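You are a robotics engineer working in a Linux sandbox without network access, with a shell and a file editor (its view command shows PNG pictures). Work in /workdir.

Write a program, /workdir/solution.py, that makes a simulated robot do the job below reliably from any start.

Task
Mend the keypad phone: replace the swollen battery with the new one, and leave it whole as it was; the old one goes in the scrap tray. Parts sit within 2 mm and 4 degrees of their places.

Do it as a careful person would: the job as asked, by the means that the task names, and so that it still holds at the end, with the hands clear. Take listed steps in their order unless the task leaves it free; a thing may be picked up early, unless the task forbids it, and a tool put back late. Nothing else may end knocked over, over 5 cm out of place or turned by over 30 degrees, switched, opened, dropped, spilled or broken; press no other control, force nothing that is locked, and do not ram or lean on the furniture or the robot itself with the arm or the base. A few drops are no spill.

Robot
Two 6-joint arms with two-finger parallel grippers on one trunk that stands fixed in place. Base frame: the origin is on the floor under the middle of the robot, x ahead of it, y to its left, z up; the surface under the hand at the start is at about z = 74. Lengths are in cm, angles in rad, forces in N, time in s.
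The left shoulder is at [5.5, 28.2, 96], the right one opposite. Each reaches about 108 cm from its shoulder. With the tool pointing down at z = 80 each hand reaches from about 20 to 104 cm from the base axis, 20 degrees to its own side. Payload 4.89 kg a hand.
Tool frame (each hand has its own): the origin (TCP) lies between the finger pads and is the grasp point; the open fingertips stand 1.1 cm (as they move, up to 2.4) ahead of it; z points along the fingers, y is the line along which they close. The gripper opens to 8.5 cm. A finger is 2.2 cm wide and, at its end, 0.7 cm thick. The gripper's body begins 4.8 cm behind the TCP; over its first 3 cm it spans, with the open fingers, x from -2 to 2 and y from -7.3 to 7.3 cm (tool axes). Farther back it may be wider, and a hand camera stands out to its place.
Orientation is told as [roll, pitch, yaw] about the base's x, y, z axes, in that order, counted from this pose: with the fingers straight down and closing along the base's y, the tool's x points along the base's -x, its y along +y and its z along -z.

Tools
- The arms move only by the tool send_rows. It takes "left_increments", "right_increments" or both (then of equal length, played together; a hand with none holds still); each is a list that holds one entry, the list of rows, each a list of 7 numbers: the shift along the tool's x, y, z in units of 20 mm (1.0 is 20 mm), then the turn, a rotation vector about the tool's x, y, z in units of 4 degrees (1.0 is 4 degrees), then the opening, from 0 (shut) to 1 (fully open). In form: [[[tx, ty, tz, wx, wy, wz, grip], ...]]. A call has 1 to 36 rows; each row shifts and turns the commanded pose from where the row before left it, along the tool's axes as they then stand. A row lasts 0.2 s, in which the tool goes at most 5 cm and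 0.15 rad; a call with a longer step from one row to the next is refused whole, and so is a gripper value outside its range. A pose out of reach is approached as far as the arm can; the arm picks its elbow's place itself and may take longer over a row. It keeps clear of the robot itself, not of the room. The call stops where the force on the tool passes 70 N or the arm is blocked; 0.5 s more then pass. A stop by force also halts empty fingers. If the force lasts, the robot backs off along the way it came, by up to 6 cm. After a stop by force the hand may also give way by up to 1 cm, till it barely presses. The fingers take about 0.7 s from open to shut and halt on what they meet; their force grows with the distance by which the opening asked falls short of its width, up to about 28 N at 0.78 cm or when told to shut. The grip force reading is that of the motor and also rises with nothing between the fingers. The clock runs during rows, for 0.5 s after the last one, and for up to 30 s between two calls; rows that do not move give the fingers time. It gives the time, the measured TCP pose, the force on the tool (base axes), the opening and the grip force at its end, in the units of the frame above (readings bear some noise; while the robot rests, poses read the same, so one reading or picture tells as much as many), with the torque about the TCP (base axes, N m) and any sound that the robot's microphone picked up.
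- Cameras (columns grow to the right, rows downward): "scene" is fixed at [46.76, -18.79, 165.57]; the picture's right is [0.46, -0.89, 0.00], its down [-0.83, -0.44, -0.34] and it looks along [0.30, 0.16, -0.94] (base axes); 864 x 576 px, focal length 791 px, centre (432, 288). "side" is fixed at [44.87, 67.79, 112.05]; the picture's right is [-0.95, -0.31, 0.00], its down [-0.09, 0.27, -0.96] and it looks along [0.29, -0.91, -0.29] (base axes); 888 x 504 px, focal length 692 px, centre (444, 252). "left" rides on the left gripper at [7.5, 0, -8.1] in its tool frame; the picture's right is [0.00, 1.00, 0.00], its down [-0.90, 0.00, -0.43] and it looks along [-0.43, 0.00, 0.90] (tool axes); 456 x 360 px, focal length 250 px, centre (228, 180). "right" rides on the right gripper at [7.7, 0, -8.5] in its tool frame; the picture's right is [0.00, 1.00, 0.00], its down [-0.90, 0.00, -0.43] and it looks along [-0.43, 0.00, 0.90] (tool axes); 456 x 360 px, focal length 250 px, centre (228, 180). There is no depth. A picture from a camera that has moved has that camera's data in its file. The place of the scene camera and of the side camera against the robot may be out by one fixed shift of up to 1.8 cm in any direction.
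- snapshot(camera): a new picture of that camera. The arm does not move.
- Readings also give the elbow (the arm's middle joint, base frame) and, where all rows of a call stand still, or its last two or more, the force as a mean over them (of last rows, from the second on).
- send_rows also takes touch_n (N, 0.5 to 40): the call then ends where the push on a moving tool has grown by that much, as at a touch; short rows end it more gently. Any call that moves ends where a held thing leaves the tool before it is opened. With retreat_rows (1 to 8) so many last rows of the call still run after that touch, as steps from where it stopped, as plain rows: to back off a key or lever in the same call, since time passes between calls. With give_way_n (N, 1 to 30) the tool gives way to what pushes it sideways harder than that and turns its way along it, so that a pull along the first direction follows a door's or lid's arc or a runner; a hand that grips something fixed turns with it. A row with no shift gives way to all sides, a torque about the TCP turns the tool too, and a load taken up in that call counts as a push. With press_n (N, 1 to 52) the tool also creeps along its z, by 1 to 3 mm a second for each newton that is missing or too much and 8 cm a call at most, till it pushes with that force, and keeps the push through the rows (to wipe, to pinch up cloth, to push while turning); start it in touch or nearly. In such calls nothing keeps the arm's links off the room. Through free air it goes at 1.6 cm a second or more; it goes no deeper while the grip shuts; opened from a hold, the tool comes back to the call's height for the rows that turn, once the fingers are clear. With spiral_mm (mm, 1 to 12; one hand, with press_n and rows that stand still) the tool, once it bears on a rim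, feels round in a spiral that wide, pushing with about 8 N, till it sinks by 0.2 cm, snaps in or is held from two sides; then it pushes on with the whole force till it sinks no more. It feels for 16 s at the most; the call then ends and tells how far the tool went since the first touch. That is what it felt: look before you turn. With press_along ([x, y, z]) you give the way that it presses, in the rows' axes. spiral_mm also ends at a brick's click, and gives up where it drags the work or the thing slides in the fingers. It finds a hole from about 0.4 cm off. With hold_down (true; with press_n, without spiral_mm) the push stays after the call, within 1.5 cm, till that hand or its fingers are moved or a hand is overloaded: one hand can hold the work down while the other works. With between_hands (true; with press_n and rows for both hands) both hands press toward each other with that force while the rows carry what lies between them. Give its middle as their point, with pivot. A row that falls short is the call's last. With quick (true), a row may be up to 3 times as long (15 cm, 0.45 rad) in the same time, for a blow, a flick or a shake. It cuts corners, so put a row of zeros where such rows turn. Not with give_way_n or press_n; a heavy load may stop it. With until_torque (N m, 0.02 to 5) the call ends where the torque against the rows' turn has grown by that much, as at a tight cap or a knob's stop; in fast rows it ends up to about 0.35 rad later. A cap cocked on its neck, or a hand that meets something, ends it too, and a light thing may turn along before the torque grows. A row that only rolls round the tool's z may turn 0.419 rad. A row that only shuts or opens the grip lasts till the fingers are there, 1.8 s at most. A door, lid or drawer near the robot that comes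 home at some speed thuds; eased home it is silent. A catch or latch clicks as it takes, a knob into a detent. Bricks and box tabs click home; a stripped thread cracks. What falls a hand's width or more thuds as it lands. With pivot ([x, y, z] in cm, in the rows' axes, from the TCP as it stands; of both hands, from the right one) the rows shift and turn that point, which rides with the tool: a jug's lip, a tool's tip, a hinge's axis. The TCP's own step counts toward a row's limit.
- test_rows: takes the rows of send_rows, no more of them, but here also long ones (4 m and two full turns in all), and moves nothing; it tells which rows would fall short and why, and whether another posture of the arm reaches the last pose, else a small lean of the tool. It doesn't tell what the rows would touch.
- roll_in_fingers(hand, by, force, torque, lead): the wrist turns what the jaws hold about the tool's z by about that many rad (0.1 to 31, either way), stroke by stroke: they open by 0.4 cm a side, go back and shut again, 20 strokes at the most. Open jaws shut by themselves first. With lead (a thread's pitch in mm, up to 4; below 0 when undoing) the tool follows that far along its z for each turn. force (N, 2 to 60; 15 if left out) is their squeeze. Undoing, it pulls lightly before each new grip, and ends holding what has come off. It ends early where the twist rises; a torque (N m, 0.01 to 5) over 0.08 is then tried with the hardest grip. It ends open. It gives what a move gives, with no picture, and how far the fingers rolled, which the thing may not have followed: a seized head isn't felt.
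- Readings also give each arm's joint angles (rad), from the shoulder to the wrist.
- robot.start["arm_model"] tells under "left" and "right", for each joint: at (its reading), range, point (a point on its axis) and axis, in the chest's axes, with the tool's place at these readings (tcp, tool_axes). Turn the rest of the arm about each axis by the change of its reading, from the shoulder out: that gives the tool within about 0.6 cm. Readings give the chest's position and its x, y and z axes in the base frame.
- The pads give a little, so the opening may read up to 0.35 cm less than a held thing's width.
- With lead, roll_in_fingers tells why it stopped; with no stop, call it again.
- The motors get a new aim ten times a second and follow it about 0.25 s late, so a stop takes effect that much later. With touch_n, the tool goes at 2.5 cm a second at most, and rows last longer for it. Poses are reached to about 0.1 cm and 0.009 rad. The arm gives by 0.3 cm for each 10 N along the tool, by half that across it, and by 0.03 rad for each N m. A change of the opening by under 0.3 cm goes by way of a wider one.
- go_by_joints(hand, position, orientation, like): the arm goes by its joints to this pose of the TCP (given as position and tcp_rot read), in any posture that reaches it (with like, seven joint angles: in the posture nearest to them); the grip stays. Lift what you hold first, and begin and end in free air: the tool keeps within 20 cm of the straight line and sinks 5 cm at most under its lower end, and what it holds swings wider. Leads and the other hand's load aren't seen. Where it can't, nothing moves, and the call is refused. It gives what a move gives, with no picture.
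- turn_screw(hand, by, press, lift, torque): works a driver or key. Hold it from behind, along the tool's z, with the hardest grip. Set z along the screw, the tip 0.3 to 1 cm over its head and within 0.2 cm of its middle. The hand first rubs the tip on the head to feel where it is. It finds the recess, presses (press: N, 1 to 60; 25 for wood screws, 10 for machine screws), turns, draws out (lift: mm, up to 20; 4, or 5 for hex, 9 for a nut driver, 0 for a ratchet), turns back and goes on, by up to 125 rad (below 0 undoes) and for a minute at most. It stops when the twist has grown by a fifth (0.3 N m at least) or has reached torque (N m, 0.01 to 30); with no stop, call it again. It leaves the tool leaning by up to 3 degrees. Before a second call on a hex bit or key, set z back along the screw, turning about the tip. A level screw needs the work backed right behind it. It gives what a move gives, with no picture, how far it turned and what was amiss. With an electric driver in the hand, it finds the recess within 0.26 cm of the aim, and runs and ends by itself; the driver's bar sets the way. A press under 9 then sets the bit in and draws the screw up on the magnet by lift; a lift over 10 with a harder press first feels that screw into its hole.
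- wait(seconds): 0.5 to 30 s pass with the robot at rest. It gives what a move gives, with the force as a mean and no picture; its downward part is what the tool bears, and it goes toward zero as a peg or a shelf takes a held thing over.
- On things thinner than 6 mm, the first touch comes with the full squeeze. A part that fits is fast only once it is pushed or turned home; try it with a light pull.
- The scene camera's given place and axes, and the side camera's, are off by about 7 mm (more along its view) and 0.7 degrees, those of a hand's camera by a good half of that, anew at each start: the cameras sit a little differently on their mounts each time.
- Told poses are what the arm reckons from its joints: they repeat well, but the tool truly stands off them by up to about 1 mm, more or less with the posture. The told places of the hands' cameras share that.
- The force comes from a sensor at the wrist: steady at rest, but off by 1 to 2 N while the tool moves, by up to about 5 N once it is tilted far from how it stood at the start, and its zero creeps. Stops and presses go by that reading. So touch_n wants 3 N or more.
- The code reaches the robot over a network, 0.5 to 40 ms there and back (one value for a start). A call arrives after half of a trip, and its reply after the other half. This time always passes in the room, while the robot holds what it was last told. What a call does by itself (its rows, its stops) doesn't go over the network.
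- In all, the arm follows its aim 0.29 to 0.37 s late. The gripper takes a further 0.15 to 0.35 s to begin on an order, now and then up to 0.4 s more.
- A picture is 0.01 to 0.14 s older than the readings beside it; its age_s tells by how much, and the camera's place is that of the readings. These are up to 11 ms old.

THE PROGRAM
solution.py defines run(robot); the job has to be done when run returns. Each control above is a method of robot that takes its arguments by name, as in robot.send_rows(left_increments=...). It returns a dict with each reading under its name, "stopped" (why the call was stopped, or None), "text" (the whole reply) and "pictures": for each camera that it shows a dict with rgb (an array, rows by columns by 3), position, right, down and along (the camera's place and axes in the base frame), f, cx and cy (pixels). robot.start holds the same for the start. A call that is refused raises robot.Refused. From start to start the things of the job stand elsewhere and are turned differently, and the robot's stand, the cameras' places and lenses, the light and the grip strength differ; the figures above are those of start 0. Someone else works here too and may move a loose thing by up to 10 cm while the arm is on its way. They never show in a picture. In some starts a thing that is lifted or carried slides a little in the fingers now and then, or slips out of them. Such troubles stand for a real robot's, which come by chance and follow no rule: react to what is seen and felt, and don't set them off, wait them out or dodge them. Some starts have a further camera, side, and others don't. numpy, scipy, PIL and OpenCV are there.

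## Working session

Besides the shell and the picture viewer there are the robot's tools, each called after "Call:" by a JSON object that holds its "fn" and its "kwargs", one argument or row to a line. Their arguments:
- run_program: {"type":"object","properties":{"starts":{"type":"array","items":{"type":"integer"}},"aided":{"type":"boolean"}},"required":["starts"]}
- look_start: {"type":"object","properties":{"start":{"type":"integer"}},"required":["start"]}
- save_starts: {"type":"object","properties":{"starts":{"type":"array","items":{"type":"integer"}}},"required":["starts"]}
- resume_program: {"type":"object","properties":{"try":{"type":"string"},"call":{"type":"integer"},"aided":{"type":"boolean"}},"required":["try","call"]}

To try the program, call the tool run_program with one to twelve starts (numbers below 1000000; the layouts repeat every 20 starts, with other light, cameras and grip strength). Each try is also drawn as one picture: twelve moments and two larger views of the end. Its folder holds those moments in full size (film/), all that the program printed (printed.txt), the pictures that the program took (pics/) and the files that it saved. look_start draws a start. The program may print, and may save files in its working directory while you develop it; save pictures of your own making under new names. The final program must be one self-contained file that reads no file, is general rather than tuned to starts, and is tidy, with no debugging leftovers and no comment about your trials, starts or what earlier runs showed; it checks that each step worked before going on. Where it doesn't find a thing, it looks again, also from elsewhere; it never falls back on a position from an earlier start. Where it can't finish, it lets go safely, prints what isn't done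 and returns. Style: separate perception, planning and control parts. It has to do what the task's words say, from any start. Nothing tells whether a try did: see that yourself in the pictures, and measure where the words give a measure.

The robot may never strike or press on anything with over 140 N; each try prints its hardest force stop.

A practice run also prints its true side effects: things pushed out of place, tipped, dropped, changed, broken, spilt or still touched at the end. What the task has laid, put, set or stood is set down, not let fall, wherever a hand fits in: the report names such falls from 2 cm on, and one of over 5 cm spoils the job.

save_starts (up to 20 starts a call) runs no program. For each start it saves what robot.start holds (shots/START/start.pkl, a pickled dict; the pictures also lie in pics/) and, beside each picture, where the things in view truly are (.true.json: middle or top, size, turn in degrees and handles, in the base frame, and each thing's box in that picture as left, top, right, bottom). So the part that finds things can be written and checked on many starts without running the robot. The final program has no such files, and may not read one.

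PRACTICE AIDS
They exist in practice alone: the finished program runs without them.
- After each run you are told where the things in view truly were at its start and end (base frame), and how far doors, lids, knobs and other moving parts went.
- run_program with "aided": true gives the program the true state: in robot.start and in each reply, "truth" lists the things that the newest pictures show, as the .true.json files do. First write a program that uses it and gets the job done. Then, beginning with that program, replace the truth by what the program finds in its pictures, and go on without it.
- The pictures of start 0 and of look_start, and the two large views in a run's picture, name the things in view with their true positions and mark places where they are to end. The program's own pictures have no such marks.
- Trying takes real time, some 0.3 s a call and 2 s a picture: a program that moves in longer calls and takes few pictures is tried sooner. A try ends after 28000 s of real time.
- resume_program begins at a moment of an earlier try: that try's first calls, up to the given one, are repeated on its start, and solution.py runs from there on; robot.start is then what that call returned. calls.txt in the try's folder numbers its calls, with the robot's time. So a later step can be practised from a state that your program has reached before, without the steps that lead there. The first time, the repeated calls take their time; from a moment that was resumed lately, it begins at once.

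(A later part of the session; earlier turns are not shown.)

```bash
cd /workdir && ls runs/034_start0 | head -50; head -c 16000 runs/034_start0/printed.txt
```

```text
calls.txt
film
film.png
pics
printed.txt
s002.pkl
s004.pkl
s008.pkl
s010.pkl
s012.pkl
s014.pkl
s016.pkl
s019.pkl
s032.pkl
s034.pkl
s039.pkl
s045.pkl
s047.pkl
s049.pkl
s051.pkl
s056.pkl
s062.pkl
s064.pkl
s066.pkl
s071.pkl
s077.pkl
s079.pkl
s081.pkl
s087.pkl
s089.pkl
s095.pkl
s097.pkl
s103.pkl
s105.pkl
solution.py
survey
   1 [2.7] l n=10  p=[ 44.9   52.05 102.03] F=[-0.4 -0.3  0. ] w=8.53 gf=0.1 
   2 snap scene
   3 [4.8] r n=7  p=[ 64.02 -11.6  105.98] F=[ 0.4 -0.4 -0.1] w=8.53 gf=0.1 
   4 snap right
      find phone: [69.86 -9.44 74.  ] yaw -107.6 tilt 0.0  ERR [ 0.33 -0.03  0.  ] -0.6 true tilt 0 q=[1.0]
      find new battery: [74.9   8.14 75.3 ] yaw -95.0 tilt 0.0  ERR [ 0.37 -0.06  0.  ] -0.0 true tilt 0 q=[0.87]
      find scrap tray: [ 78.68 -28.16  72.4 ] yaw -0.2 tilt 0.0  ERR [ 1.16  1.18 -1.6 ] -0.2 true tilt 0 q=[0.43, 0.75, 0.87]
   5 [8.4] r n=11  p=[60.98 -2.27 80.93] F=[ 0.  -0.3  0. ] w=5.04 gf=0.1 
   6 [12.5] r n=26 touch_n p=[61.06 -2.27 76.13] F=[-0.1 -0.6  0.1] w=5.04 gf=0.1 stopped in row 18 TOUCH
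   -> survey True table 74.03
calibrate
   7 [14.5] r n=7  p=[69.79 -9.54 80.97] F=[ 0.   0.2 -0.2] w=8.53 gf=0.1 
   8 snap right
      find phone: [69.98 -9.17 74.03] yaw -107.7 tilt 0.0  ERR [ 0.03 -0.    0.03] -0.7 true tilt 0 q=[1.0]
   9 [16.0] r n=4  p=[64.19 -4.15 84.08] F=[ 0.5 -0.8 -0.4] w=8.53 gf=0.0 
   10 snap right
   11 [20.3] r n=18  p=[70.6  -7.37 85.03] F=[-0.1 -0.3 -0.5] w=8.53 gf=0.1 
   12 snap right
   13 [22.8] r n=9  p=[70.28 -8.23 82.  ] F=[ 0.1 -0.6  0.5] w=8.53 gf=0.0 
   14 snap right
      CAL 0.936077057793345 [ 0.   -0.15  0.05 -0.63  0.38 -0.26] [69.89 -9.12 74.03] -107.38821024291727
take_cover_off
   15 [25.7] r n=11  p=[69.9  -9.14 81.03] F=[ 0.3 -0.4  0.3] w=8.53 gf=0.0 
   16 snap right
      find phone: [69.91 -9.14 74.03] yaw -107.4 tilt 0.0  ERR [ 0.03 -0.08  0.03] -0.4 true tilt 0 q=[1.0]
pull_cover
   17 [29.8] l n=16  p=[73.09  1.18 87.96] F=[ 1.4  1.  -1.1] w=0.25 gf=0.1 
   18 [31.4] l n=5  p=[72.   -2.3  79.43] F=[ 1.8  1.1 -1.1] w=0.25 gf=0.0 
   19 snap right
      find phone: [69.92 -9.15 74.03] yaw -107.4 tilt 0.0  ERR [ 0.03 -0.06  0.03] -0.4 true tilt 0 q=[0.99]
   20 [34.0] l n=14 touch_n p=[72.03 -2.31 78.66] F=[ 1.7  1.1 -1.3] w=0.25 gf=0.1 stopped in row 10 (left hand): the force on the tool changed by as much as was asked; the commanded pose now lies on the row's line, as far along as the tool got
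take back cover
   21 [36.8] r n=11 touch_n p=[69.89 -9.09 77.3 ] F=[-0.2 -0.5  0.1] w=7.06 gf=0.2 
   22 [38.9] r n=1  p=[69.9  -9.1  77.34] F=[-0.9 -0.2 -0.4] w=5.4 gf=27.6 
   23 [40.5] l n=5 press_n,press_along,hold_down p=[72.04 -2.31 78.64] F=[-4.6  2.8 19.3] w=0.22 gf=5.1 
   24 [43.1] r n=10  p=[69.85 -9.18 78.88] F=[-0.8 -0.4 -0.4] w=5.4 gf=27.5 heard: pop
   25 [44.1] l n=5  p=[72.12 -1.94 78.97] F=[ 1.6  1.5 -0.8] w=0.25 gf=0.1 stopped in row 3 (left hand): the held thing left the tool; the commanded pose is now the measured one
   26 [48.5] l n=19  p=[ 45.11  51.98 102.02] F=[-0.5  0.1 -0.8] w=0.25 gf=0.0 
lower
   27 [50.8] r n=8  p=[61.   -2.28 79.29] F=[ 0.3 -0.4  0. ] w=5.4 gf=27.3 
   28 [54.3] r n=17 touch_n p=[61.06 -2.25 76.35] F=[-0.1 -0.5  0.1] w=5.4 gf=27.5 stopped in row 15 TOUCH
   -> lower 0.010258766746659376 
   29 [55.5] r n=1  p=[61.07 -2.25 76.35] F=[-0.1 -0.2  0.1] w=6.98 gf=0.2 
   30 [56.8] r n=3  p=[61.02 -2.19 81.05] F=[-0.1 -0.5 -0.3] w=7.06 gf=0.0 
take_cover_off
   31 [58.4] r n=2  p=[61.05 -2.25 81.06] F=[ 0.3 -0.5 -0.4] w=8.53 gf=0.0 
   32 snap right
      find back cover: [60.97 -2.3  74.04] yaw -107.8 tilt 0.0  ERR [ 0.04 -0.12  0.04] +0.2 true tilt 0 q=[0.95]
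free_old_battery
   33 [59.9] r n=4  p=[69.94 -9.07 81.05] F=[-0.8  0.   0.2] w=8.53 gf=0.1 
   34 snap right
      find seal: [69.83 -8.98 74.98] yaw -108.0 tilt 4.9  ERR [-0.09 -0.11 -0.02] +0.0 true tilt 0 q=[0.81, 0.99, 0.81]
      find phone: [69.79 -9.11 74.03] yaw -107.8 tilt 0.0  ERR [ 0.   -0.08  0.03] +0.2 true tilt 0 q=[1.0]
take seal
   35 [62.9] r n=11 touch_n p=[69.92 -8.74 77.44] F=[ 0.3 -1.   0.2] w=5.51 gf=0.0 
   36 [64.8] r n=1  p=[69.89 -8.75 77.52] F=[-1.4  1.3  2. ] w=3.89 gf=28.5 
   37 [66.2] r n=4  p=[69.91 -8.81 78.63] F=[ 0.  -0.5 -1.9] w=3.85 gf=27.4 
   38 [69.9] r n=15  p=[66.38 -1.74 79.77] F=[-0.1 -0.3 -1.5] w=3.89 gf=28.3 
   39 snap right
      find seal: [66.39 -1.81 76.64] yaw 161.8 tilt 11.4  ERR [-0.21  0.05 -0.06] -0.2 true tilt 6 q=[0.54, 1.0, 0.53]
      find back cover: [60.98 -2.2  74.04] yaw -107.5 tilt 0.0  ERR [-0.06 -0.14  0.04] +0.5 true tilt 0 q=[0.75, 0.81]
lower
   40 [71.8] r n=6  p=[62.08 -0.41 80.75] F=[-0.4 -0.7 -0.8] w=3.74 gf=26.6 heard: pop
   41 [73.8] r n=16 touch_n p=[62.07 -0.42 79.25] F=[ 0.  -0.2  0. ] w=3.64 gf=17.2 stopped in row 7 TOUCH
   -> lower 1.0891393444511692 
   42 [75.4] r n=1  p=[62.04 -0.41 79.15] F=[-1.  -0.5  0.1] w=8.53 gf=0.0 
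   43 [76.2] r n=1  p=[62.04 -0.43 80.93] F=[-0.7 -0.4 -0.2] w=8.53 gf=0.1 
free_old_battery
   44 [79.4] r n=13  p=[61.62 -0.08 80.99] F=[ 0.4 -0.3 -0.1] w=8.53 gf=0.0 
   45 snap right
      find seal: [59.79  0.36 75.39] yaw 174.2 tilt 23.2  ERR [-0.2   0.03  1.29] -0.8 true tilt 23 q=[0.47, 1.0, 0.44]
   46 [80.6] r n=2  p=[59.86  0.31 81.  ] F=[ 0.3 -0.3 -0.4] w=8.53 gf=0.0 
   47 snap right
      find seal: [59.06  0.45 75.18] yaw 173.0 tilt 23.0  ERR [-0.16  0.03  1.18] -0.0 true tilt 23 q=[0.49, 1.0, 0.47]
      find old battery: None q=[0.0, 0.0, 0.0, 0.0]
      find back cover: [60.63 -1.82 74.04] yaw -108.5 tilt 0.0  ERR [ 0.04 -0.06  0.04] +0.5 true tilt 0 q=[0.65, 0.73]
   48 [83.7] r n=11  p=[59.07  0.4  81.02] F=[-0.2 -0.2 -0.3] w=8.53 gf=0.1 
   49 snap right
      find seal: [57.92  0.88 74.87] yaw 166.7 tilt 15.0  ERR [-0.03  0.01  0.87] +0.7 true tilt 15 q=[0.64, 1.0, 0.65]
   50 [84.8] r n=2  p=[57.95  0.88 81.01] F=[ 0.7 -0.5 -0.1] w=8.53 gf=0.1 
   51 snap right
      find seal: [57.81  0.99 74.74] yaw 164.9 tilt 14.0  ERR [-0.01  0.01  0.74] +0.9 true tilt 14 q=[0.68, 1.0, 0.65]
take seal
   52 [88.0] r n=12 touch_n p=[57.23  1.18 77.09] F=[0.7 0.4 0.4] w=5.51 gf=0.1 
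   53 [89.8] r n=1  p=[57.22  1.19 77.09] F=[-0.3 -0.5  1. ] w=3.89 gf=27.7 
   54 [91.2] r n=4  p=[57.25  1.19 78.32] F=[ 0.2  0.2 -0.8] w=3.85 gf=27.5 
   55 [93.5] r n=8  p=[66.04 -1.34 80.14] F=[-0.1 -0.2 -0.7] w=3.74 gf=25.9 
   56 snap right
      find seal: [65.45 -1.13 77.71] yaw 161.4 tilt 0.0  ERR [ 0.17 -0.02  0.21] -0.6 true tilt 2 q=[0.85]
      find back cover: [60.72 -1.93 74.04] yaw -107.9 tilt 0.0  ERR [-0.04 -0.09  0.04] +0.1 true tilt 0 q=[0.83, 0.83]
lower
   57 [95.0] r n=4  p=[62.02 -0.01 79.34] F=[ 0.3 -0.4 -0.5] w=3.71 gf=26.1 
   58 [96.2] r n=14 touch_n p=[62.02 -0.03 79.1 ] F=[ 1.  -0.1  1.3] w=3.74 gf=26.2 stopped in row 3 TOUCH
   -> lower 1.580565640591999 
   59 [97.6] r n=1  p=[62.   -0.03 79.08] F=[ 0.1 -0.6 -0.1] w=8.53 gf=0.1 
   60 [98.5] r n=1  p=[62.01 -0.02 80.98] F=[-0.3 -0.4  0. ] w=8.53 gf=0.1 
free_old_battery
   61 [101.7] r n=13  p=[61.43  0.16 80.96] F=[ 0.2 -0.7  0.1] w=8.53 gf=0.1 
   62 snap right
      find seal: [58.7   1.05 74.84] yaw 162.1 tilt 17.4  ERR [-0.11  0.02  0.84] +0.1 true tilt 18 q=[0.44, 0.99, 0.53]
   63 [102.8] r n=2  p=[58.69  1.04 80.93] F=[ 0.3 -0.2  0.3] w=8.53 gf=0.1 
   64 snap right
      find seal: [58.44  1.18 74.7 ] yaw 161.9 tilt 16.3  ERR [-0.01 -0.09  0.7 ] -0.1 true tilt 16 q=[0.54, 1.0, 0.54]
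      find old battery: None q=[0.0, 0.0]
      find back cover: [60.8  -2.   74.04] yaw -107.9 tilt 0.0  ERR [ 0.03 -0.1   0.04] +0.1 true tilt 0 q=[0.67, 0.73]
   65 [106.3] r n=13  p=[58.43  1.1  80.97] F=[ 0.4 -0.6 -0.3] w=8.53 gf=0.0 
   66 snap right
      find seal: [57.87  1.29 74.71] yaw 162.1 tilt 14.4  ERR [-0.07 -0.01  0.71] +0.1 true tilt 14 q=[0.65, 1.0, 0.64]
take seal
   67 [109.6] r n=13 touch_n p=[57.29  1.54 77.04] F=[0.6 0.1 0.1] w=5.51 gf=0.0 
   68 [111.7] r n=1  p=[57.28  1.56 77.11] F=[0.6 0.2 0.2] w=3.85 gf=28.3 
   69 [113.1] r n=4  p=[57.26  1.55 78.27] F=[ 0.7  0.1 -0.5] w=3.85 gf=28.4 
   70 [115.3] r n=8  p=[66.18 -1.42 80.13] F=[-0.1  0.  -0.5] w=3.74 gf=28.6 
   71 snap right
      find seal: [65.98 -1.39 77.6 ] yaw 162.4 tilt 0.0  ERR [ 0.25 -0.04  0.1 ] +0.4 true tilt 1 q=[0.8, 1.0, 1.0]
      find back cover: [60.8  -1.92 74.04] yaw -108.0 tilt 0.0  ERR [-0.05 -0.12  0.04] +0.0 true tilt 0 q=[0.84, 0.85]
lower
   72 [116.9] r n=4  p=[61.67  0.15 79.52] F=[-0.1 -0.7 -0.3] w=3.74 gf=28.0 
   73 [118.2] r n=14 touch_n p=[61.72  0.17 79.07] F=[ 0.2 -0.1  1.2] w=3.71 gf=24.1 stopped in row 4 TOUCH
   -> lower 1.4538280875992768 
   74 [119.6] r n=1  p=[61.7   0.16 79.04] F=[-0.1 -0.4 -0.3] w=8.53 gf=0.1 
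   75 [120.4] r n=1  p=[61.67  0.17 81.03] F=[-0.3 -0.9  0.2] w=8.53 gf=0.2 
free_old_battery
   76 [123.7] r n=13  p=[61.59  0.23 81.01] F=[-0.2 -0.6  0.3] w=8.53 gf=0.0 
   77 snap right
      find seal: [59.52  1.13 75.42] yaw 162.0 tilt 13.8  ERR [-0.01 -0.03  0.62] +0.0 true tilt 14 q=[0.62, 1.0, 0.59]
   78 [124.8] r n=2  p=[59.5   1.08 81.02] F=[ 0.2 -0.7  0.1] w=8.53 gf=0.0 
   79 snap right
      find seal: [59.55  1.08 75.49] yaw 162.1 tilt 13.9  ERR [-0.05  0.    0.69] +0.1 true tilt 14 q=[0.61, 1.0, 0.61]
      find old battery: None q=[0.0, 0.0, 0.0, 0.0]
      find back cover: [60.86 -2.02 74.04] yaw -107.8 tilt 0.0  ERR [ 0.03 -0.03  0.04] +0.2 true tilt 0 q=[0.81, 0.81]
   80 [128.3] r n=13  p=[59.52  1.1  81.01] F=[-0.1 -0.3  0.2] w=8.53 gf=0.0 
   81 snap right
      find seal: [59.53  1.12 75.46] yaw 162.0 tilt 13.7  ERR [-0.02 -0.02  0.66] -0.0 true tilt 14 q=[0.62, 1.0, 0.57]
take seal
   82 [131.2] r n=11 touch_n p=[58.98  1.29 77.77] F=[0.5 0.2 0.5] w=5.51 gf=0.1 
   83 [133.1] r n=1  p=[58.98  1.28 77.76] F=[ 0.6 -0.2  0.1] w=4.32 gf=27.6 
Trying again: the fingers did not shut on the seal.
let_go
   84 [134.3] r n=1  p=[58.98  1.28 77.76] F=[0.4 0.  0.5] w=6.8 gf=0.0 
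   85 [135.3] r n=2  p=[59.01  1.29 81.05] F=[ 0.4 -0.1 -0.1] w=6.8 gf=0.0 
free_old_battery
   86 [138.6] r n=13  p=[59.55  1.07 81.03] F=[-0.5  0.1 -0.4] w=8.53 gf=0.1 
   87 snap right
      find seal: [59.54  1.08 75.5 ] yaw 162.5 tilt 12.8  ERR [-0.04  0.01  0.7 ] +0.5 true tilt 13 q=[0.64, 1.0, 0.6]
      find old battery: None q=[0.0, 0.0, 0.0, 0.0]
      find back cover: [60.84 -2.03 74.04] yaw -107.8 tilt 0.0  ERR [ 0.05 -0.05  0.04] +0.2 true tilt 0 q=[0.75, 0.81]
   88 [142.1] r n=13  p=[59.49  1.17 81.01] F=[ 0.3 -0.3 -0.2] w=8.53 gf=0.0 
   89 snap right
      find seal: [59.51  1.08 75.49] yaw 162.3 tilt 11.7  ERR [-0.01  0.02  0.69] +0.3 true tilt 13 q=[0.67, 1.0, 0.65]
take seal
   90 [144.8] r n=10 touch_n p=[59.11  1.25 77.85] F=[0.3 0.1 0.5] w=5.51 gf=0.0 
   91 [146.6] r n=1  p=[59.11  1.26 77.86] F=[0.4 0.3 0.7] w=4.28 gf=27.3 
Trying again: the fingers did not shut on the seal.
let_go
   92 [147.9] r n=1  p=[59.11  1.26 77.86] F=[0.3 0.6 0.2] w=6.8 gf=0.0 
   93 [148.9] r n=2  p=[59.07  1.25 80.97] F=[ 0.   0.3 -0.2] w=6.8 gf=0.1 
free_old_battery
   94 [152.1] r n=13  p=[59.52  1.06 81.03] F=[-0.4 -0.2 -0.1] w=8.53 gf=0.0 
   95 snap right
      find seal: [59.53  1.06 75.51] yaw 162.8 tilt 12.7  ERR [-0.04  0.03  0.71] +0.8 true tilt 13 q=[0.61, 1.0, 0.61]
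      find old battery: None q=[0.0, 0.0, 0.0, 0.0]
      find back cover: [60.82 -2.04 74.04] yaw -107.7 tilt 0.0  ERR [ 0.07 -0.06  0.04] +0.3 true tilt 0 q=[0.81, 0.82]
   96 [155.6] r n=13  p=[59.5   1.06 81.03] F=[-0.5 -0.7 -0.1] w=8.53 gf=0.0 
   97 snap right
      find seal: [59.53  1.09 75.49] yaw 162.3 tilt 11.8  ERR [-0.03  0.    0.69] +0.3 true tilt 13 q=[0.62, 1.0, 0.62]
take seal
   98 [158.3] r n=10 touch_n p=[59.09  1.25 77.86] F=[0.3 0.2 0.8] w=5.51 gf=0.2 
   99 [160.4] r n=1  p=[59.09  1.26 77.86] F=[0.2 0.2 0.4] w=4.28 gf=28.4 
Trying again: the fingers did not shut on the seal.
let_go
   100 [161.6] r n=1  p=[59.09  1.26 77.86] F=[0.3 0.  0.7] w=6.8 gf=0.0 
   101 [162.6] r n=2  p=[59.07  1.26 80.96] F=[0.6 0.1 0. ] w=6.8 gf=0.1 
free_old_battery
   102 [165.9] r n=13  p=[59.53  1.02 81.07] F=[-0.2 -0.6  0.1] w=8.53 gf=0.0 
   103 snap right
      find seal: [59.53  1.11 75.51] yaw 162.8 tilt 12.5  ERR [-0.03 -0.02  0.71] +0.8 true tilt 13 q=[0.65, 1.0, 0.65]
      find old battery: None q=[0.0, 0.0, 0.0, 0.0]
      find back cover: [60.83 -2.01 74.04] yaw -107.8 tilt 0.0  ERR [ 0.03 -0.06  0.04] +0.2 true tilt 0 q=[0.8, 0.8]
   104 [169.3] r n=13  p=[59.52  1.02 81.07] F=[-0.2 -0.5 -0.1] w=8.53 gf=0.0 
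   105 snap right
      find seal: [59.52  1.1  75.52] yaw 162.3 tilt 11.4  ERR [-0.02 -0.01  0.72] +0.3 true tilt 13 q=[0.67, 1.0, 0.67]
take seal
   106 [172.1] r n=10 touch_n p=[59.08  1.23 77.88] F=[0.5 0.2 0.2] w=5.51 gf=0.1 
   107 [173.9] r n=1  p=[59.07  1.23 77.88] F=[0.5 0.  0.3] w=4.32 gf=28.1 
Trying again: the fingers did not shut on the seal.
let_go
   108 [175.1] r n=1  p=[59.07  1.23 77.89] F=[0.8 0.2 0. ] w=6.8 gf=0.2 
   109 [176.2] r n=2  p=[59.06  1.22 80.98] F=[ 0.5  0.  -0.1] w=6.8 gf=0.0 
Stopped at getting the old battery out: it failed too often.
Not done: getting the old battery out; putting the old battery in the scrap tray; fitting the new battery; fitting the seal; fitting the back cover.
let_go
   110 [177.8] r n=5  p=[59.03  1.24 94.02] F=[0.4 0.1 0.2] w=6.8 gf=0.0 
```

View /workdir/runs/034_start0/film.png

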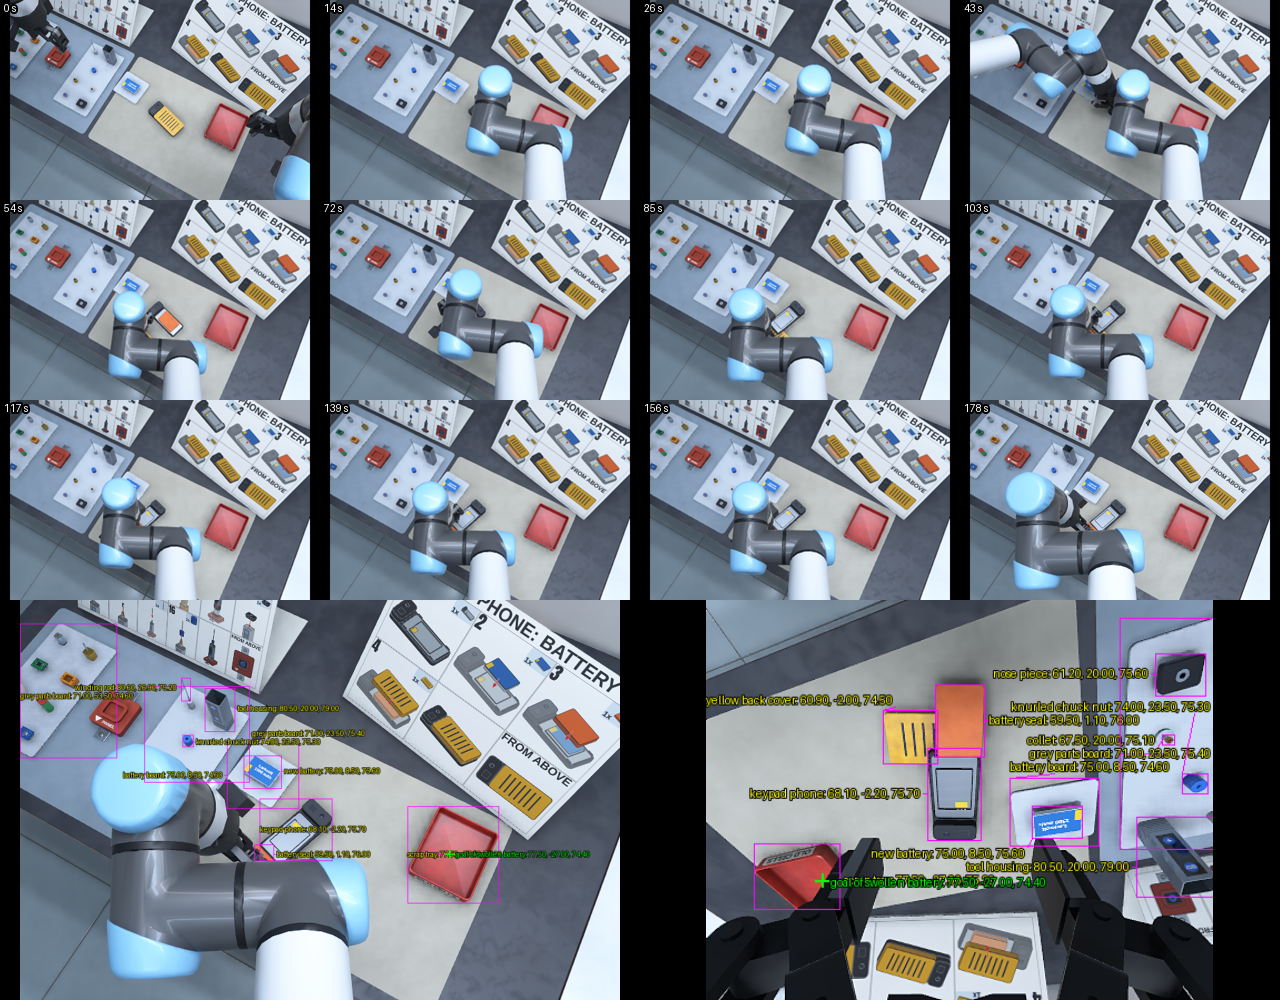

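```bash
cd /workdir && cat dev/lib.py dev/h.py; for i in 14 19; do echo "--- ex$i"; cat dev/ex$i.py; done
```

```text
import math, pickle
import numpy as np
import cv2
from scipy.spatial.transform import Rotation as Rot
np.set_printoptions(precision=2, suppress=True, linewidth=200)
DOWN = np.diag([-1.0, 1.0, -1.0])
def rz(a): return Rot.from_euler('z', a).as_matrix()
def ry(a): return Rot.from_euler('y', a).as_matrix()
def rx(a): return Rot.from_euler('x', a).as_matrix()

class Arm:
    def __init__(s, robot, side):
        s.robot, s.side = robot, side
        s.take(robot.start); s.grip = min(1, s.width/8.5) if s.gf < 8 else 0
        s.cp, s.cR = s.p.copy(), s.R.copy()
    def take(s, r):
        s.r = r
        s.p = np.array(r[s.side+'_position'], float)
        s.R = Rot.from_euler('xyz', r[s.side+'_tcp_rot']).as_matrix() @ DOWN
        s.F = np.array(r.get(s.side+'_mean force', r[s.side+'_force'])); s.T = np.array(r[s.side+'_ft_torque'])
        s.width = r[s.side+'_grip_width']; s.gf = r[s.side+'_grip_force']
    def rows(s, p, R, step=4.0, ang=0.13, grip=None):
        p0, R0 = s.cp, s.cR
        g = s.grip if grip is None else grip
        d = np.asarray(p, float)-p0
        w = Rot.from_matrix(R0.T@R).as_rotvec()
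        n = max(1, math.ceil(np.linalg.norm(d)/step), math.ceil(np.linalg.norm(w)/ang))
        out = []
        for i in range(n):
            Ri = R0@Rot.from_rotvec(w*i/n).as_matrix()
            out.append([*map(float, Ri.T@d/n/2), *map(float, w/n/math.radians(4)), float(g)])
        return out
    def send(s, rows, tag='', **k):
        for i in range(0, len(rows), 36):
            r = s.robot.send_rows(**{s.side+'_increments': [rows[i:i+36]]}, **k)
            s.take(r); s.grip = rows[i:i+36][-1][6]
            p0 = s.cp.copy()
            for row in rows[i:i+36]:
                s.cp = s.cp + s.cR@np.array(row[:3])*2
                s.cR = s.cR@Rot.from_rotvec(np.array(row[3:6])*math.radians(4)).as_matrix()
            if r['stopped'] or 'press_n' in k:
                d = s.cp-p0
                if np.linalg.norm(d) > 1e-6 and 'press_n' not in k:
                    d /= np.linalg.norm(d); s.cp = p0 + d*(d@(s.p-p0))
                else: s.cp = s.p.copy()
                break
            if not k and np.linalg.norm(s.p-s.cp) < 0.25 and np.linalg.norm(s.F) < 3: s.cp = s.cp+0.5*(s.p-s.cp)
        o = 'left' if s.side=='right' else 'right'
        extra = r['text'].split('chest axes')[-1].split('\n',1)[1:] 
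        print(f"[{r['clock']:.1f}] {s.side[0]} {tag} p={s.p} F={s.F} w={s.width} gf={s.gf}", *[e.replace('\n',' | ').replace('(right hand): the force on the tool changed by as much as was asked; the commanded pose now lies on the row','').replace("'s line, as far along as the tool got",'')[:230] for e in extra], {k: v for k, v in r.items() if 'sound' in k} or '')
        return r
    def go(s, p, R=None, step=4.0, ang=0.13, grip=None, tag='', still=0, **k):
        R = s.cR if R is None else R
        rows = s.rows(p, R, step, ang, grip)
        return s.send(rows+[[0,0,0,0,0,0,rows[-1][6]]]*still, tag=tag, **k)
    def dz(s, d, **k): return s.go(s.cp+[0,0,d], **k)
    def set_grip(s, g, n=1, tag=''):
        return s.send([[0,0,0,0,0,0,g]]*n, tag=tag+f' grip {g:.2f}')
    def snap(s, name=None, cam=None):
        r = s.robot.snapshot(camera=cam or s.side)
        pic = r['pictures'][cam or s.side]
        if name:
            pickle.dump((pic, r.get('truth'), s.p, s.R), open(name+'.pkl','wb'))
            cv2.imwrite(name+'.png', pic['rgb'][..., ::-1])
        return pic, r

def things(r):
    t = r['truth']
    if isinstance(t, dict) and 'things' in t: t = t['things']
    return {x['name']: x for x in t}
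def tip(w): return 1.06 + math.sqrt(5.715**2-(w/2-0.49)**2) - 4.3045
def show(r, keys=('phone','cover','batter','shield','plate','inner','orange')):
    for n,t in things(r).items():
        if any(k in n for k in keys): print('     ', n, t.get('centre', t.get('top')), t['size'], t['yaw'], t.get('tilt'), t.get('foot_top_z'))
CAM = np.array([7.7,0,-8.5]); AL = np.array([-0.43,0,0.9]); AL/=np.linalg.norm(AL)
def view(a, target, dist, R, name):
    p = np.asarray(target) - R@AL*dist - R@CAM
    a.go(p, R)
    return a.snap(name)
def brief(r, keys=('seal','swollen','phone')):
    return ' | '.join(f"{n[-8:]} {t.get('centre')} {t['yaw']} t{t.get('tilt')}" for n,t in things(r).items() if any(k in n for k in keys))
def heard(r):
    return [l for l in r['text'].split('\n') if 'heard' in l]
QUIET = False
_print = print
def print(*a, **k):
    if QUIET and a and isinstance(a[0], str) and a[0].startswith('['): 
        if any('heard' in str(x) for x in a): _print('        ', a[0][:50], a[-2:])
        return
    _print(*a, **k)
def seal_w(pic, z):
    """width and length of the orange blob's top, in the picture's axes"""
    im = pic['rgb'].astype(float)
    s = (im[...,0]-im[...,2])/(im.sum(2)+20)
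    m = ((s>0.33)&(im[...,1]<0.62*im[...,0])).astype(np.uint8)
    n, lab, st, cen = cv2.connectedComponentsWithStats(m)
    if n < 2: return None
    k = 1+np.argmax(st[1:,4]); ys, xs = np.nonzero(lab==k)
    d = pic['along']+np.outer((xs-pic['cx'])/pic['f'], pic['right'])+np.outer((ys-pic['cy'])/pic['f'], pic['down'])
    P = pic['position']+d*((z-pic['position'][2])/d[:,2])[:,None]
    ex = np.array(pic['right'][:2]); ey = np.array([-ex[1], ex[0]])
    a = P[:,:2]@ex; b = P[:,:2]@ey
    return round(float(a.max()-a.min()),2), round(float(b.max()-b.min()),2)
K = ('seal','swollen')
def pose(r, n):
    t = things(r)[n]; return np.array(t['centre']), math.radians(t['yaw']), t['tilt'], t
def hand_R(a, yaw, ref=1.0):
    c = [rz(yaw+k*math.pi)@DOWN for k in (0,1)]
    return min(c, key=lambda R: np.linalg.norm(Rot.from_matrix(R@(rz(ref)@DOWN).T).as_rotvec()))
def around(a, h, op=5.5, wexp=3.8, dyaw=0, off=0):
    s, yaw, tilt, t = pose(a.r, 'battery seal')
    R = hand_R(a, yaw+dyaw, 0.6)
    s = s+R[:,0]*off
    a.go([s[0], s[1], max(a.cp[2], 78.5)], R, grip=op/8.5)
    a.go([s[0], s[1], 74+h+tip(wexp)], R, step=1.5)
def grab(a, h, op=5.5, wexp=3.8, dyaw=0):
    around(a, h, op, wexp, dyaw); a.set_grip(0)
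def nested(a):
    s, ys, ts, _ = pose(a.r, 'battery seal'); b, yb, tb, _ = pose(a.r, 'swollen battery')
    return ts < 3 and s[2] < 74.56 and np.linalg.norm(s[:2]-b[:2]) < 0.5
def below(a):
    return round(a.p[2]-tip(a.width)-pose(a.r, 'battery seal')[3]['foot_top_z'][0],2)
def know(a):
    "a picture that shows both parts, so that the replies list them"
    return a.snap()
def park_and_seat(a, A=(57, 5.0), gap=0.07, op=1):
    s, ys, ts, t = pose(a.r, 'battery seal')
    a.go(a.cp+[0,0,1]); a.go(a.cp+[A[0]-s[0], A[1]-s[1], 0]); s, ys, ts, t = pose(a.r, 'battery seal')
    a.dz(74.08-t['foot_top_z'][0], step=1.5)
    a.set_grip(1)
    a.dz(2); s, ys, ts, t = pose(a.r, 'battery seal')
    if ts > 3 or s[2] > 74.6: print('BAD park', brief(a.r, K)); return False
    grab(a, 0.12, wexp=2.1); a.dz(1.5)
    s, ys, ts, t = pose(a.r, 'battery seal'); b, yb, tb, _ = pose(a.r, 'swollen battery')
    m = f'   regrip {a.width} below {below(a)} tilt {ts}'
    d = (yb-ys+math.pi/2)%math.pi-math.pi/2
    a.go(a.cp+[b[0]-s[0], b[1]-s[1], 0], rz(d)@a.cR)
    s, ys, ts, t = pose(a.r, 'battery seal')
    a.go(a.cp+[b[0]-s[0], b[1]-s[1], 74.6+gap-t['foot_top_z'][0]], step=1)
    a.set_grip(op); a.dz(2)
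    print(m, 'seated', nested(a), brief(a.r, K))
    return nested(a)
def both(a, b, pa, pb, Ra=None, Rb=None, ga=None, gb=None, n=1, still=0, tag='', **k):
    def rows(s, p, R, g):
        R = s.cR if R is None else R; g = s.grip if g is None else g
        d = np.asarray(p, float)-s.cp; w = Rot.from_matrix(s.cR.T@R).as_rotvec()
        out = [[*map(float, (s.cR@Rot.from_rotvec(w*i/n).as_matrix()).T@d/n/2), *map(float, w/n/math.radians(4)), float(g)] for i in range(n)]
        s.cp, s.cR, s.grip = np.asarray(p, float), R, g
        return out+[[0,0,0,0,0,0,float(g)]]*still
    r = a.robot.send_rows(**{a.side+'_increments': [rows(a, pa, Ra, ga)], b.side+'_increments': [rows(b, pb, Rb, gb)]}, **k)
    a.take(r); b.take(r)
    extra = r['text'].split('chest axes')[-1].split('\n',1)[1:]
    _print(tag, *(f"{s.side[0]} e={s.p-s.cp} F={s.F} w={s.width} gf={s.gf} |" for s in (a, b)), *[e.replace('\n',' | ')[:230] for e in extra], r['stopped'] or '')
    return r
def path(a, pts, grip, **k):
    "one row to each point"
    rows = []; p = a.cp
    for q in pts:
        rows.append([*map(float, a.cR.T@(q-p)/2), 0,0,0, grip]); p = q
    return a.send(rows, **k)
def rel(a):
    c, yc, _, _ = pose(a.r, 'yellow back cover'); M = rz(yc).T; out = ''
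    for n in ('battery seal', 'swollen battery'):
        if n in things(a.r):
            s, ys, ts, t = pose(a.r, n); d = M@(s-c)
            out += f" {n[-7:]} ({d[0]:.1f},{d[1]:.1f}) z{s[2]} y{(math.degrees(ys-yc))%180-90:.0f} t{ts} |"
    return out+f' cover {c} {math.degrees(yc):.0f}'
--- ex14
K = ('seal','swollen')
def pose(r, n):
    t = things(r)[n]; return np.array(t['centre']), math.radians(t['yaw']), t['tilt'], t
def hand_R(a, yaw):
    c = [rz(yaw+k*math.pi)@DOWN for k in (0,1)]
    return min(c, key=lambda R: np.linalg.norm(Rot.from_matrix(R@(rz(1.28)@DOWN).T).as_rotvec()))
def grab(a, h, op=5.5, wexp=3.8):
    s, yaw, tilt, t = pose(a.r, 'battery seal')
    R = hand_R(a, yaw)
    a.go([s[0], s[1], max(a.cp[2], 79)], R, grip=op/8.5)
    a.go([s[0], s[1], 74+h+tip(wexp)], R, step=1.5)
    a.set_grip(0)
def nested(a):
    s, ys, ts, _ = pose(a.r, 'battery seal'); b, yb, tb, _ = pose(a.r, 'swollen battery')
    return ts < 3 and s[2] < 74.56 and np.linalg.norm(s[:2]-b[:2]) < 0.5
def run(robot):
    global QUIET; QUIET = True
    a = Arm(robot, 'right'); a.grip = 0
    pic, r = a.snap(); a.r = r
    A = np.array([57, 5.0])
    for trial in range(14):
        # park alone on the mat
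        s, ys, ts, t = pose(a.r, 'battery seal')
        a.dz(1.5); a.go(a.cp+[A[0]-s[0], A[1]-s[1], 0]); s, ys, ts, t = pose(a.r, 'battery seal')
        a.dz(74.05-t['foot_top_z'][0], step=1)
        a.set_grip(1); print(trial, 'parked', brief(a.r, K))
        a.dz(2); s, ys, ts, t = pose(a.r, 'battery seal')
        if ts > 3 or s[2] > 74.6: print('BAD park', brief(a.r, K)); return
        grab(a, 0.1, wexp=2.1); a.dz(1.5)
        s, ys, ts, t = pose(a.r, 'battery seal'); b, yb, tb, _ = pose(a.r, 'swollen battery')
        print('   regrip', a.width, 'below tips', round(a.p[2]-tip(a.width)-t['foot_top_z'][0],2), brief(a.r, K))
        d = (yb-ys+math.pi/2)%math.pi-math.pi/2
        a.go(a.cp+[b[0]-s[0], b[1]-s[1], 0], rz(d)@a.cR)
        s, ys, ts, t = pose(a.r, 'battery seal')
        a.go(a.cp+[b[0]-s[0], b[1]-s[1], 74.67-t['foot_top_z'][0]], step=1)
        print('   above ', brief(a.r, K))
        a.set_grip(1); print('   release', nested(a), brief(a.r, K))
        a.dz(2)
        if not nested(a): print('BAD seat', brief(a.r, K)); return
        # separate
        grab(a, 0.1); a.dz(1.0, step=1); z0 = a.cp[2]
        for w in (4.05, 4.1, 4.15, 4.2, 4.25):
            a.send([[0,0,-0.005,0,0,0,w/8.5]]*2+[[0,0,-0.005,0,0,0,0]]*3)
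            s, ys, ts, t = pose(a.r, 'battery seal')
            print('   sep', w, a.width, 'below tips', round(a.p[2]-tip(a.width)-t['foot_top_z'][0],2), brief(a.r, K))
            if a.width < 1:
                a.set_grip(5.5/8.5)
                if not nested(a): print('BAD sep'); return
                grab(a, 0.1); a.dz(1.0, step=1)
            elif a.width < 3: break
        else: return
--- ex19
def on_cover(a, k=-2.2):
    s, ys, ts, t = pose(a.r, 'battery seal')
    R = hand_R(a, ys, 0.3)
    a.go([s[0], s[1], 80], R, grip=5.5/8.5); a.go([s[0], s[1], t['foot_top_z'][0]+0.15+tip(3.8)], step=2); a.set_grip(0); a.dz(2)
    s, ys, ts, t = pose(a.r, 'battery seal'); c, yc, _, _ = pose(a.r, 'yellow back cover')
    u = np.array([math.cos(yc), math.sin(yc), 0]); q = c+u*k
    d = (yc+math.pi/2-ys+math.pi/2+0.5)%math.pi-math.pi/2-0.5
    a.go([q[0], q[1], a.cp[2]], rz(d)@a.cR); s, ys, ts, t = pose(a.r, 'battery seal')
    a.go(a.cp+[q[0]-s[0], q[1]-s[1], 75.08-t['foot_top_z'][0]]); a.set_grip(1); a.dz(3)
def run(robot):
    global QUIET; QUIET = True
    a = Arm(robot, 'right'); up = np.array([0,0,1.])
    a.set_grip(1)
    on_cover(a); print(rel(a))
    for rep in range(5):
      for w, lift in ((6.1, 1.0), (6.05, 1.3), (6.15, 1.3), (6.0, 1.0), (5.95, 1.3)):
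        s, ys, ts, t = pose(a.r, 'battery seal'); c, yc, _, _ = pose(a.r, 'yellow back cover')
        u = np.array([math.cos(yc), math.sin(yc), 0]); R = hand_R(a, yc)
        k = (s-c)@u
        if k > -1.9 or k < -2.6 or s[2] < 75:
            on_cover(a); s, ys, ts, t = pose(a.r, 'battery seal'); k = (s-c)@u
        q = c+u*k; D = 2.15-k
        a.go([q[0], q[1], 80], R, grip=7.5/8.5)
        a.go([q[0], q[1], 74.15+tip(6.1)], R, step=2)
        a.set_grip(w/8.5); L = (a.width, a.gf); p = a.cp.copy()
        path(a, [p+up*lift, p+up*lift+u*D/2, p+up*lift+u*D, p+u*D], w/8.5)
        L2 = (a.width, a.gf)
        a.set_grip(7.5/8.5); a.dz(4)
        if 'swollen battery' not in things(a.r): a.r = a.snap()[1]
        print(w, lift, L, L2, rel(a))
        if 'swollen battery' not in things(a.r): continue
        s, ys, ts, t = pose(a.r, 'battery seal'); b, yb, tb, _ = pose(a.r, 'swollen battery')
        if np.linalg.norm((s-b)[:2]) < 0.5 and ts < 3: continue
        if ts > 12 or tb > 3 or s[2] < 75.3 or s[2] > 76.2: print('BAD'); return
        if ts > 2 or (s-b)@u < 3.9:
            print('   partly: pushing on')
            q = c+u*((s-c)@u)
            a.go([q[0], q[1], 74.15+tip(6.1)], step=2); a.set_grip(6.1/8.5); a.go(a.cp+u*(2.2-(s-c)@u), step=2); a.set_grip(7.5/8.5); a.dz(4)
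            print('   ', rel(a)); s, ys, ts, t = pose(a.r, 'battery seal'); b, yb, tb, _ = pose(a.r, 'swollen battery')
            if ts > 2 or (s-b)@u < 3.9: print('BAD'); return
        a.go([b[0], b[1], 80], grip=6.6/8.5); a.go([b[0], b[1], 75.12+tip(5.5)], step=2); a.set_grip(0); a.dz(2); wb = a.width
        a.go([57, 2, a.cp[2]]); a.dz(-2.95); a.set_grip(6.6/8.5); a.dz(4)
        R = hand_R(a, ys, -0.3)
        a.go([s[0], s[1], 80], R, grip=5.5/8.5); a.go([s[0], s[1], 75.1+2.4], step=2); a.set_grip(0); a.dz(1.5)
        s, ys, ts, t = pose(a.r, 'battery seal'); b, yb, tb, _ = pose(a.r, 'swollen battery')
        m = f'    bat {wb} side grip {a.width} tilt {ts} below {below(a)}'
        d = (yb-ys+math.pi/2)%math.pi-math.pi/2
        a.go(a.cp+[b[0]-s[0], b[1]-s[1], 0], rz(d)@a.cR)
        s, ys, ts, t = pose(a.r, 'battery seal')
        a.go(a.cp+[b[0]-s[0], b[1]-s[1], 74.67-t['foot_top_z'][0]], step=1)
        a.set_grip(1); a.dz(2)
        print(m, '| seated', rel(a))
        s, ys, ts, t = pose(a.r, 'battery seal')
        if ts > 2 or s[2] > 74.6: print('BAD seat'); return
```

```bash
cd /workdir && grep -l pop runs/*/printed.txt; for r in $(grep -l pop runs/*/printed.txt | head -8); do echo == $r; grep -B3 -A1 pop $r | cut -c1-220; done | head -120
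```

```text
runs/004_start0/printed.txt
runs/005_start0/printed.txt
runs/007_start0/printed.txt
runs/008_start0/printed.txt
runs/034_start0/printed.txt
== runs/004_start0/printed.txt
[17.5] l  p=[72.14 -2.28 78.67] e=[0. 0. 0.] er=[-3.82  1.17 -0.5 ] F=[-3.39  2.78 16.4 ] T=[-0.07  0.48 -0.02] w=1.33 gf=2.0 oF=[2.2, -0.4, -0.2] 
[18.7] r  p=[70.   -9.21 77.29] e=[ 0.   -0.01 -0.06] er=[-4.2   3.37 -0.1 ] F=[ 3.18  0.49 -1.81] T=[-0.1   0.08 -0.03] w=5.4 gf=28.0 oF=[-4.3, 3.1, 19.5] 
[20.0] r  p=[70.   -9.19 77.32] e=[ 0.    0.01 -0.15] er=[-8.02  4.54 -0.1 ] F=[ 4.05  1.15 -4.04] T=[-0.17  0.09 -0.05] w=5.4 gf=27.7 oF=[-4.6, 3.2, 19.2] 
[21.2] r  p=[69.95 -9.21 77.68] e=[-0.05 -0.01  0.09] er=[ 0.    0.   -0.09] F=[ 0.03 -0.15 -0.39] T=[-0.03 -0.02 -0.02] w=5.4 gf=27.8 oF=[-4.1, 2.5, 19.0] heard: pop 
[22.4] r  p=[69.99 -9.25 77.84] e=[-0.01 -0.05  0.13] er=[ 0.    0.   -0.09] F=[-0.04 -0.04 -0.45] T=[ 0.03 -0.03 -0.02] w=5.4 gf=27.0 oF=[-4.0, 2.4, 19.1] 
== runs/005_start0/printed.txt
[54.2] r  p=[70.2  -9.26 80.57] e=[ 0.    0.   -0.11] er=[ 4.39 -2.4  -4.3 ] F=[0.4 0.2 0.2] T=[-0.05  0.06 -0.01] w=7.2 gf=0.0 oF=[1.6, 1.1, -1.7] 
[57.5] r  p=[69.94 -9.03 85.9 ] e=[-0.06 -0.03 -0.1 ] er=[ 1.91 -0.58 -0.09] F=[ 0.1 -0.4 -1.1] T=[ 0.05 -0.01 -0.01] w=5.62 gf=0.0 oF=[1.7, 1.1, -1.3] 
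[60.8] r  p=[70.06 -9.17 77.45] e=[ 0.06  0.03 -0.02] er=[ 3.82 -1.17 -2.09] F=[-0.2 -0.4  0.3] T=[ 0.05 -0.04  0.  ] w=5.62 gf=0.1 oF=[1.9, 1.0, -1.4] 
[62.7] r  grip 0.00 p=[69.99 -9.18 77.62] e=[-0.01  0.02  0.15] er=[ 1.91 -0.59 -2.09] F=[-0.32 -0.52  0.93] T=[0.   0.01 0.01] w=3.74 gf=27.4 oF=[2.0, 1.1, -1.6] heard: pop 
[63.9] r  p=[69.98 -9.17 77.6 ] e=[-0.02  0.03  0.01] er=[ 1.91 -0.59 -2.09] F=[-0.21 -0.51  0.26] T=[ 0.1  -0.08  0.  ] w=3.85 gf=28.0 oF=[1.9, 0.8, -1.4] 
== runs/007_start0/printed.txt
[62.0] r  grip 0.46 p=[69.98 -9.18 77.47] e=[-0.05 -0.01  0.01] er=[-1.91  0.59  0.  ] F=[-0.72 -0.51  0.34] T=[ 0.03  0.   -0.01] w=3.96 gf=1.0 oF=[1.8, 1.0, -1.3] 
[63.3] r  grip 0.46 p=[69.99 -9.18 77.46] e=[-0.04 -0.01  0.  ] er=[-1.91  0.59  0.  ] F=[-0.91 -0.5   0.5 ] T=[ 0.1  -0.04  0.  ] w=3.96 gf=0.6 oF=[1.8, 0.8, -1.1] 
[64.5] r  p=[70.   -9.17 77.55] e=[-0.03  0.   -0.03] er=[-1.91  0.59  0.  ] F=[-0.28 -0.41 -0.94] T=[ 0.03 -0.01 -0.01] w=4.0 gf=0.1 oF=[1.9, 0.9, -1.0] heard: pop 
[65.7] r  p=[70.01 -9.18 77.67] e=[-0.02 -0.01 -0.03] er=[-1.91  0.59  0.  ] F=[-0.35 -0.22 -1.45] T=[ 0.02 -0.03  0.  ] w=4.0 gf=1.3 oF=[1.9, 1.1, -1.1] 
[67.0] r  p=[70.   -9.17 77.76] e=[-0.03  0.   -0.06] er=[-1.91  0.59  0.  ] F=[-0.12 -0.03 -1.26] T=[-0.03  0.   -0.01] w=4.0 gf=0.7 oF=[1.8, 0.9, -1.2] 
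[68.2] r  p=[69.98 -9.15 77.89] e=[-0.05  0.02 -0.05] er=[0. 0. 0.] F=[-0.19 -0.26 -0.87] T=[ 0.04  0.04 -0.02] w=4.0 gf=0.9 oF=[1.5, 0.9, -1.6] heard: snap 
[69.4] r  p=[70.   -9.16 78.04] e=[-0.03  0.01 -0.02] er=[-1.32  2.5   0.  ] F=[-0.44 -0.03 -0.37] T=[ 0.01 -0.05 -0.01] w=4.0 gf=1.9 oF=[1.4, 1.0, -1.5] heard: pop 
[70.6] r  p=[69.98 -9.16 78.15] e=[-0.05  0.01 -0.03] er=[0. 0. 0.] F=[-0.67 -0.15 -0.5 ] T=[ 0.05 -0.04 -0.01] w=3.92 gf=0.1 oF=[1.6, 1.1, -1.6] heard: snap 
== runs/008_start0/printed.txt
[62.0] r  grip 0.41 p=[70.02 -9.16 77.56] e=[-0.01  0.01  0.1 ] er=[0. 0. 0.] F=[-0.4  -0.65  1.41] T=[ 0.09 -0.05 -0.02] w=3.92 gf=11.5 oF=[1.8, 1.0, -1.3] heard: pop 
[63.3] r  grip 0.41 p=[70.01 -9.18 77.46] e=[-0.02 -0.01  0.  ] er=[-1.91  0.59  0.  ] F=[-0.98 -0.64  2.23] T=[ 0.12 -0.05  0.04] w=4.07 gf=13.7 oF=[1.7, 0.7, -1.1] 
== runs/034_start0/printed.txt
   21 [36.8] r n=11 touch_n p=[69.89 -9.09 77.3 ] F=[-0.2 -0.5  0.1] w=7.06 gf=0.2 
   22 [38.9] r n=1  p=[69.9  -9.1  77.34] F=[-0.9 -0.2 -0.4] w=5.4 gf=27.6 
   23 [40.5] l n=5 press_n,press_along,hold_down p=[72.04 -2.31 78.64] F=[-4.6  2.8 19.3] w=0.22 gf=5.1 
   24 [43.1] r n=10  p=[69.85 -9.18 78.88] F=[-0.8 -0.4 -0.4] w=5.4 gf=27.5 heard: pop
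   25 [44.1] l n=5  p=[72.12 -1.94 78.97] F=[ 1.6  1.5 -0.8] w=0.25 gf=0.1 stopped in row 3 (left hand): the held thing left the tool; the commanded pose is now the measured one
--
      find seal: [66.39 -1.81 76.64] yaw 161.8 tilt 11.4  ERR [-0.21  0.05 -0.06] -0.2 true tilt 6 q=[0.54, 1.0, 0.53]
      find back cover: [60.98 -2.2  74.04] yaw -107.5 tilt 0.0  ERR [-0.06 -0.14  0.04] +0.5 true tilt 0 q=[0.75, 0.81]
lower
   40 [71.8] r n=6  p=[62.08 -0.41 80.75] F=[-0.4 -0.7 -0.8] w=3.74 gf=26.6 heard: pop
   41 [73.8] r n=16 touch_n p=[62.07 -0.42 79.25] F=[ 0.  -0.2  0. ] w=3.64 gf=17.2 stopped in row 7 TOUCH
```

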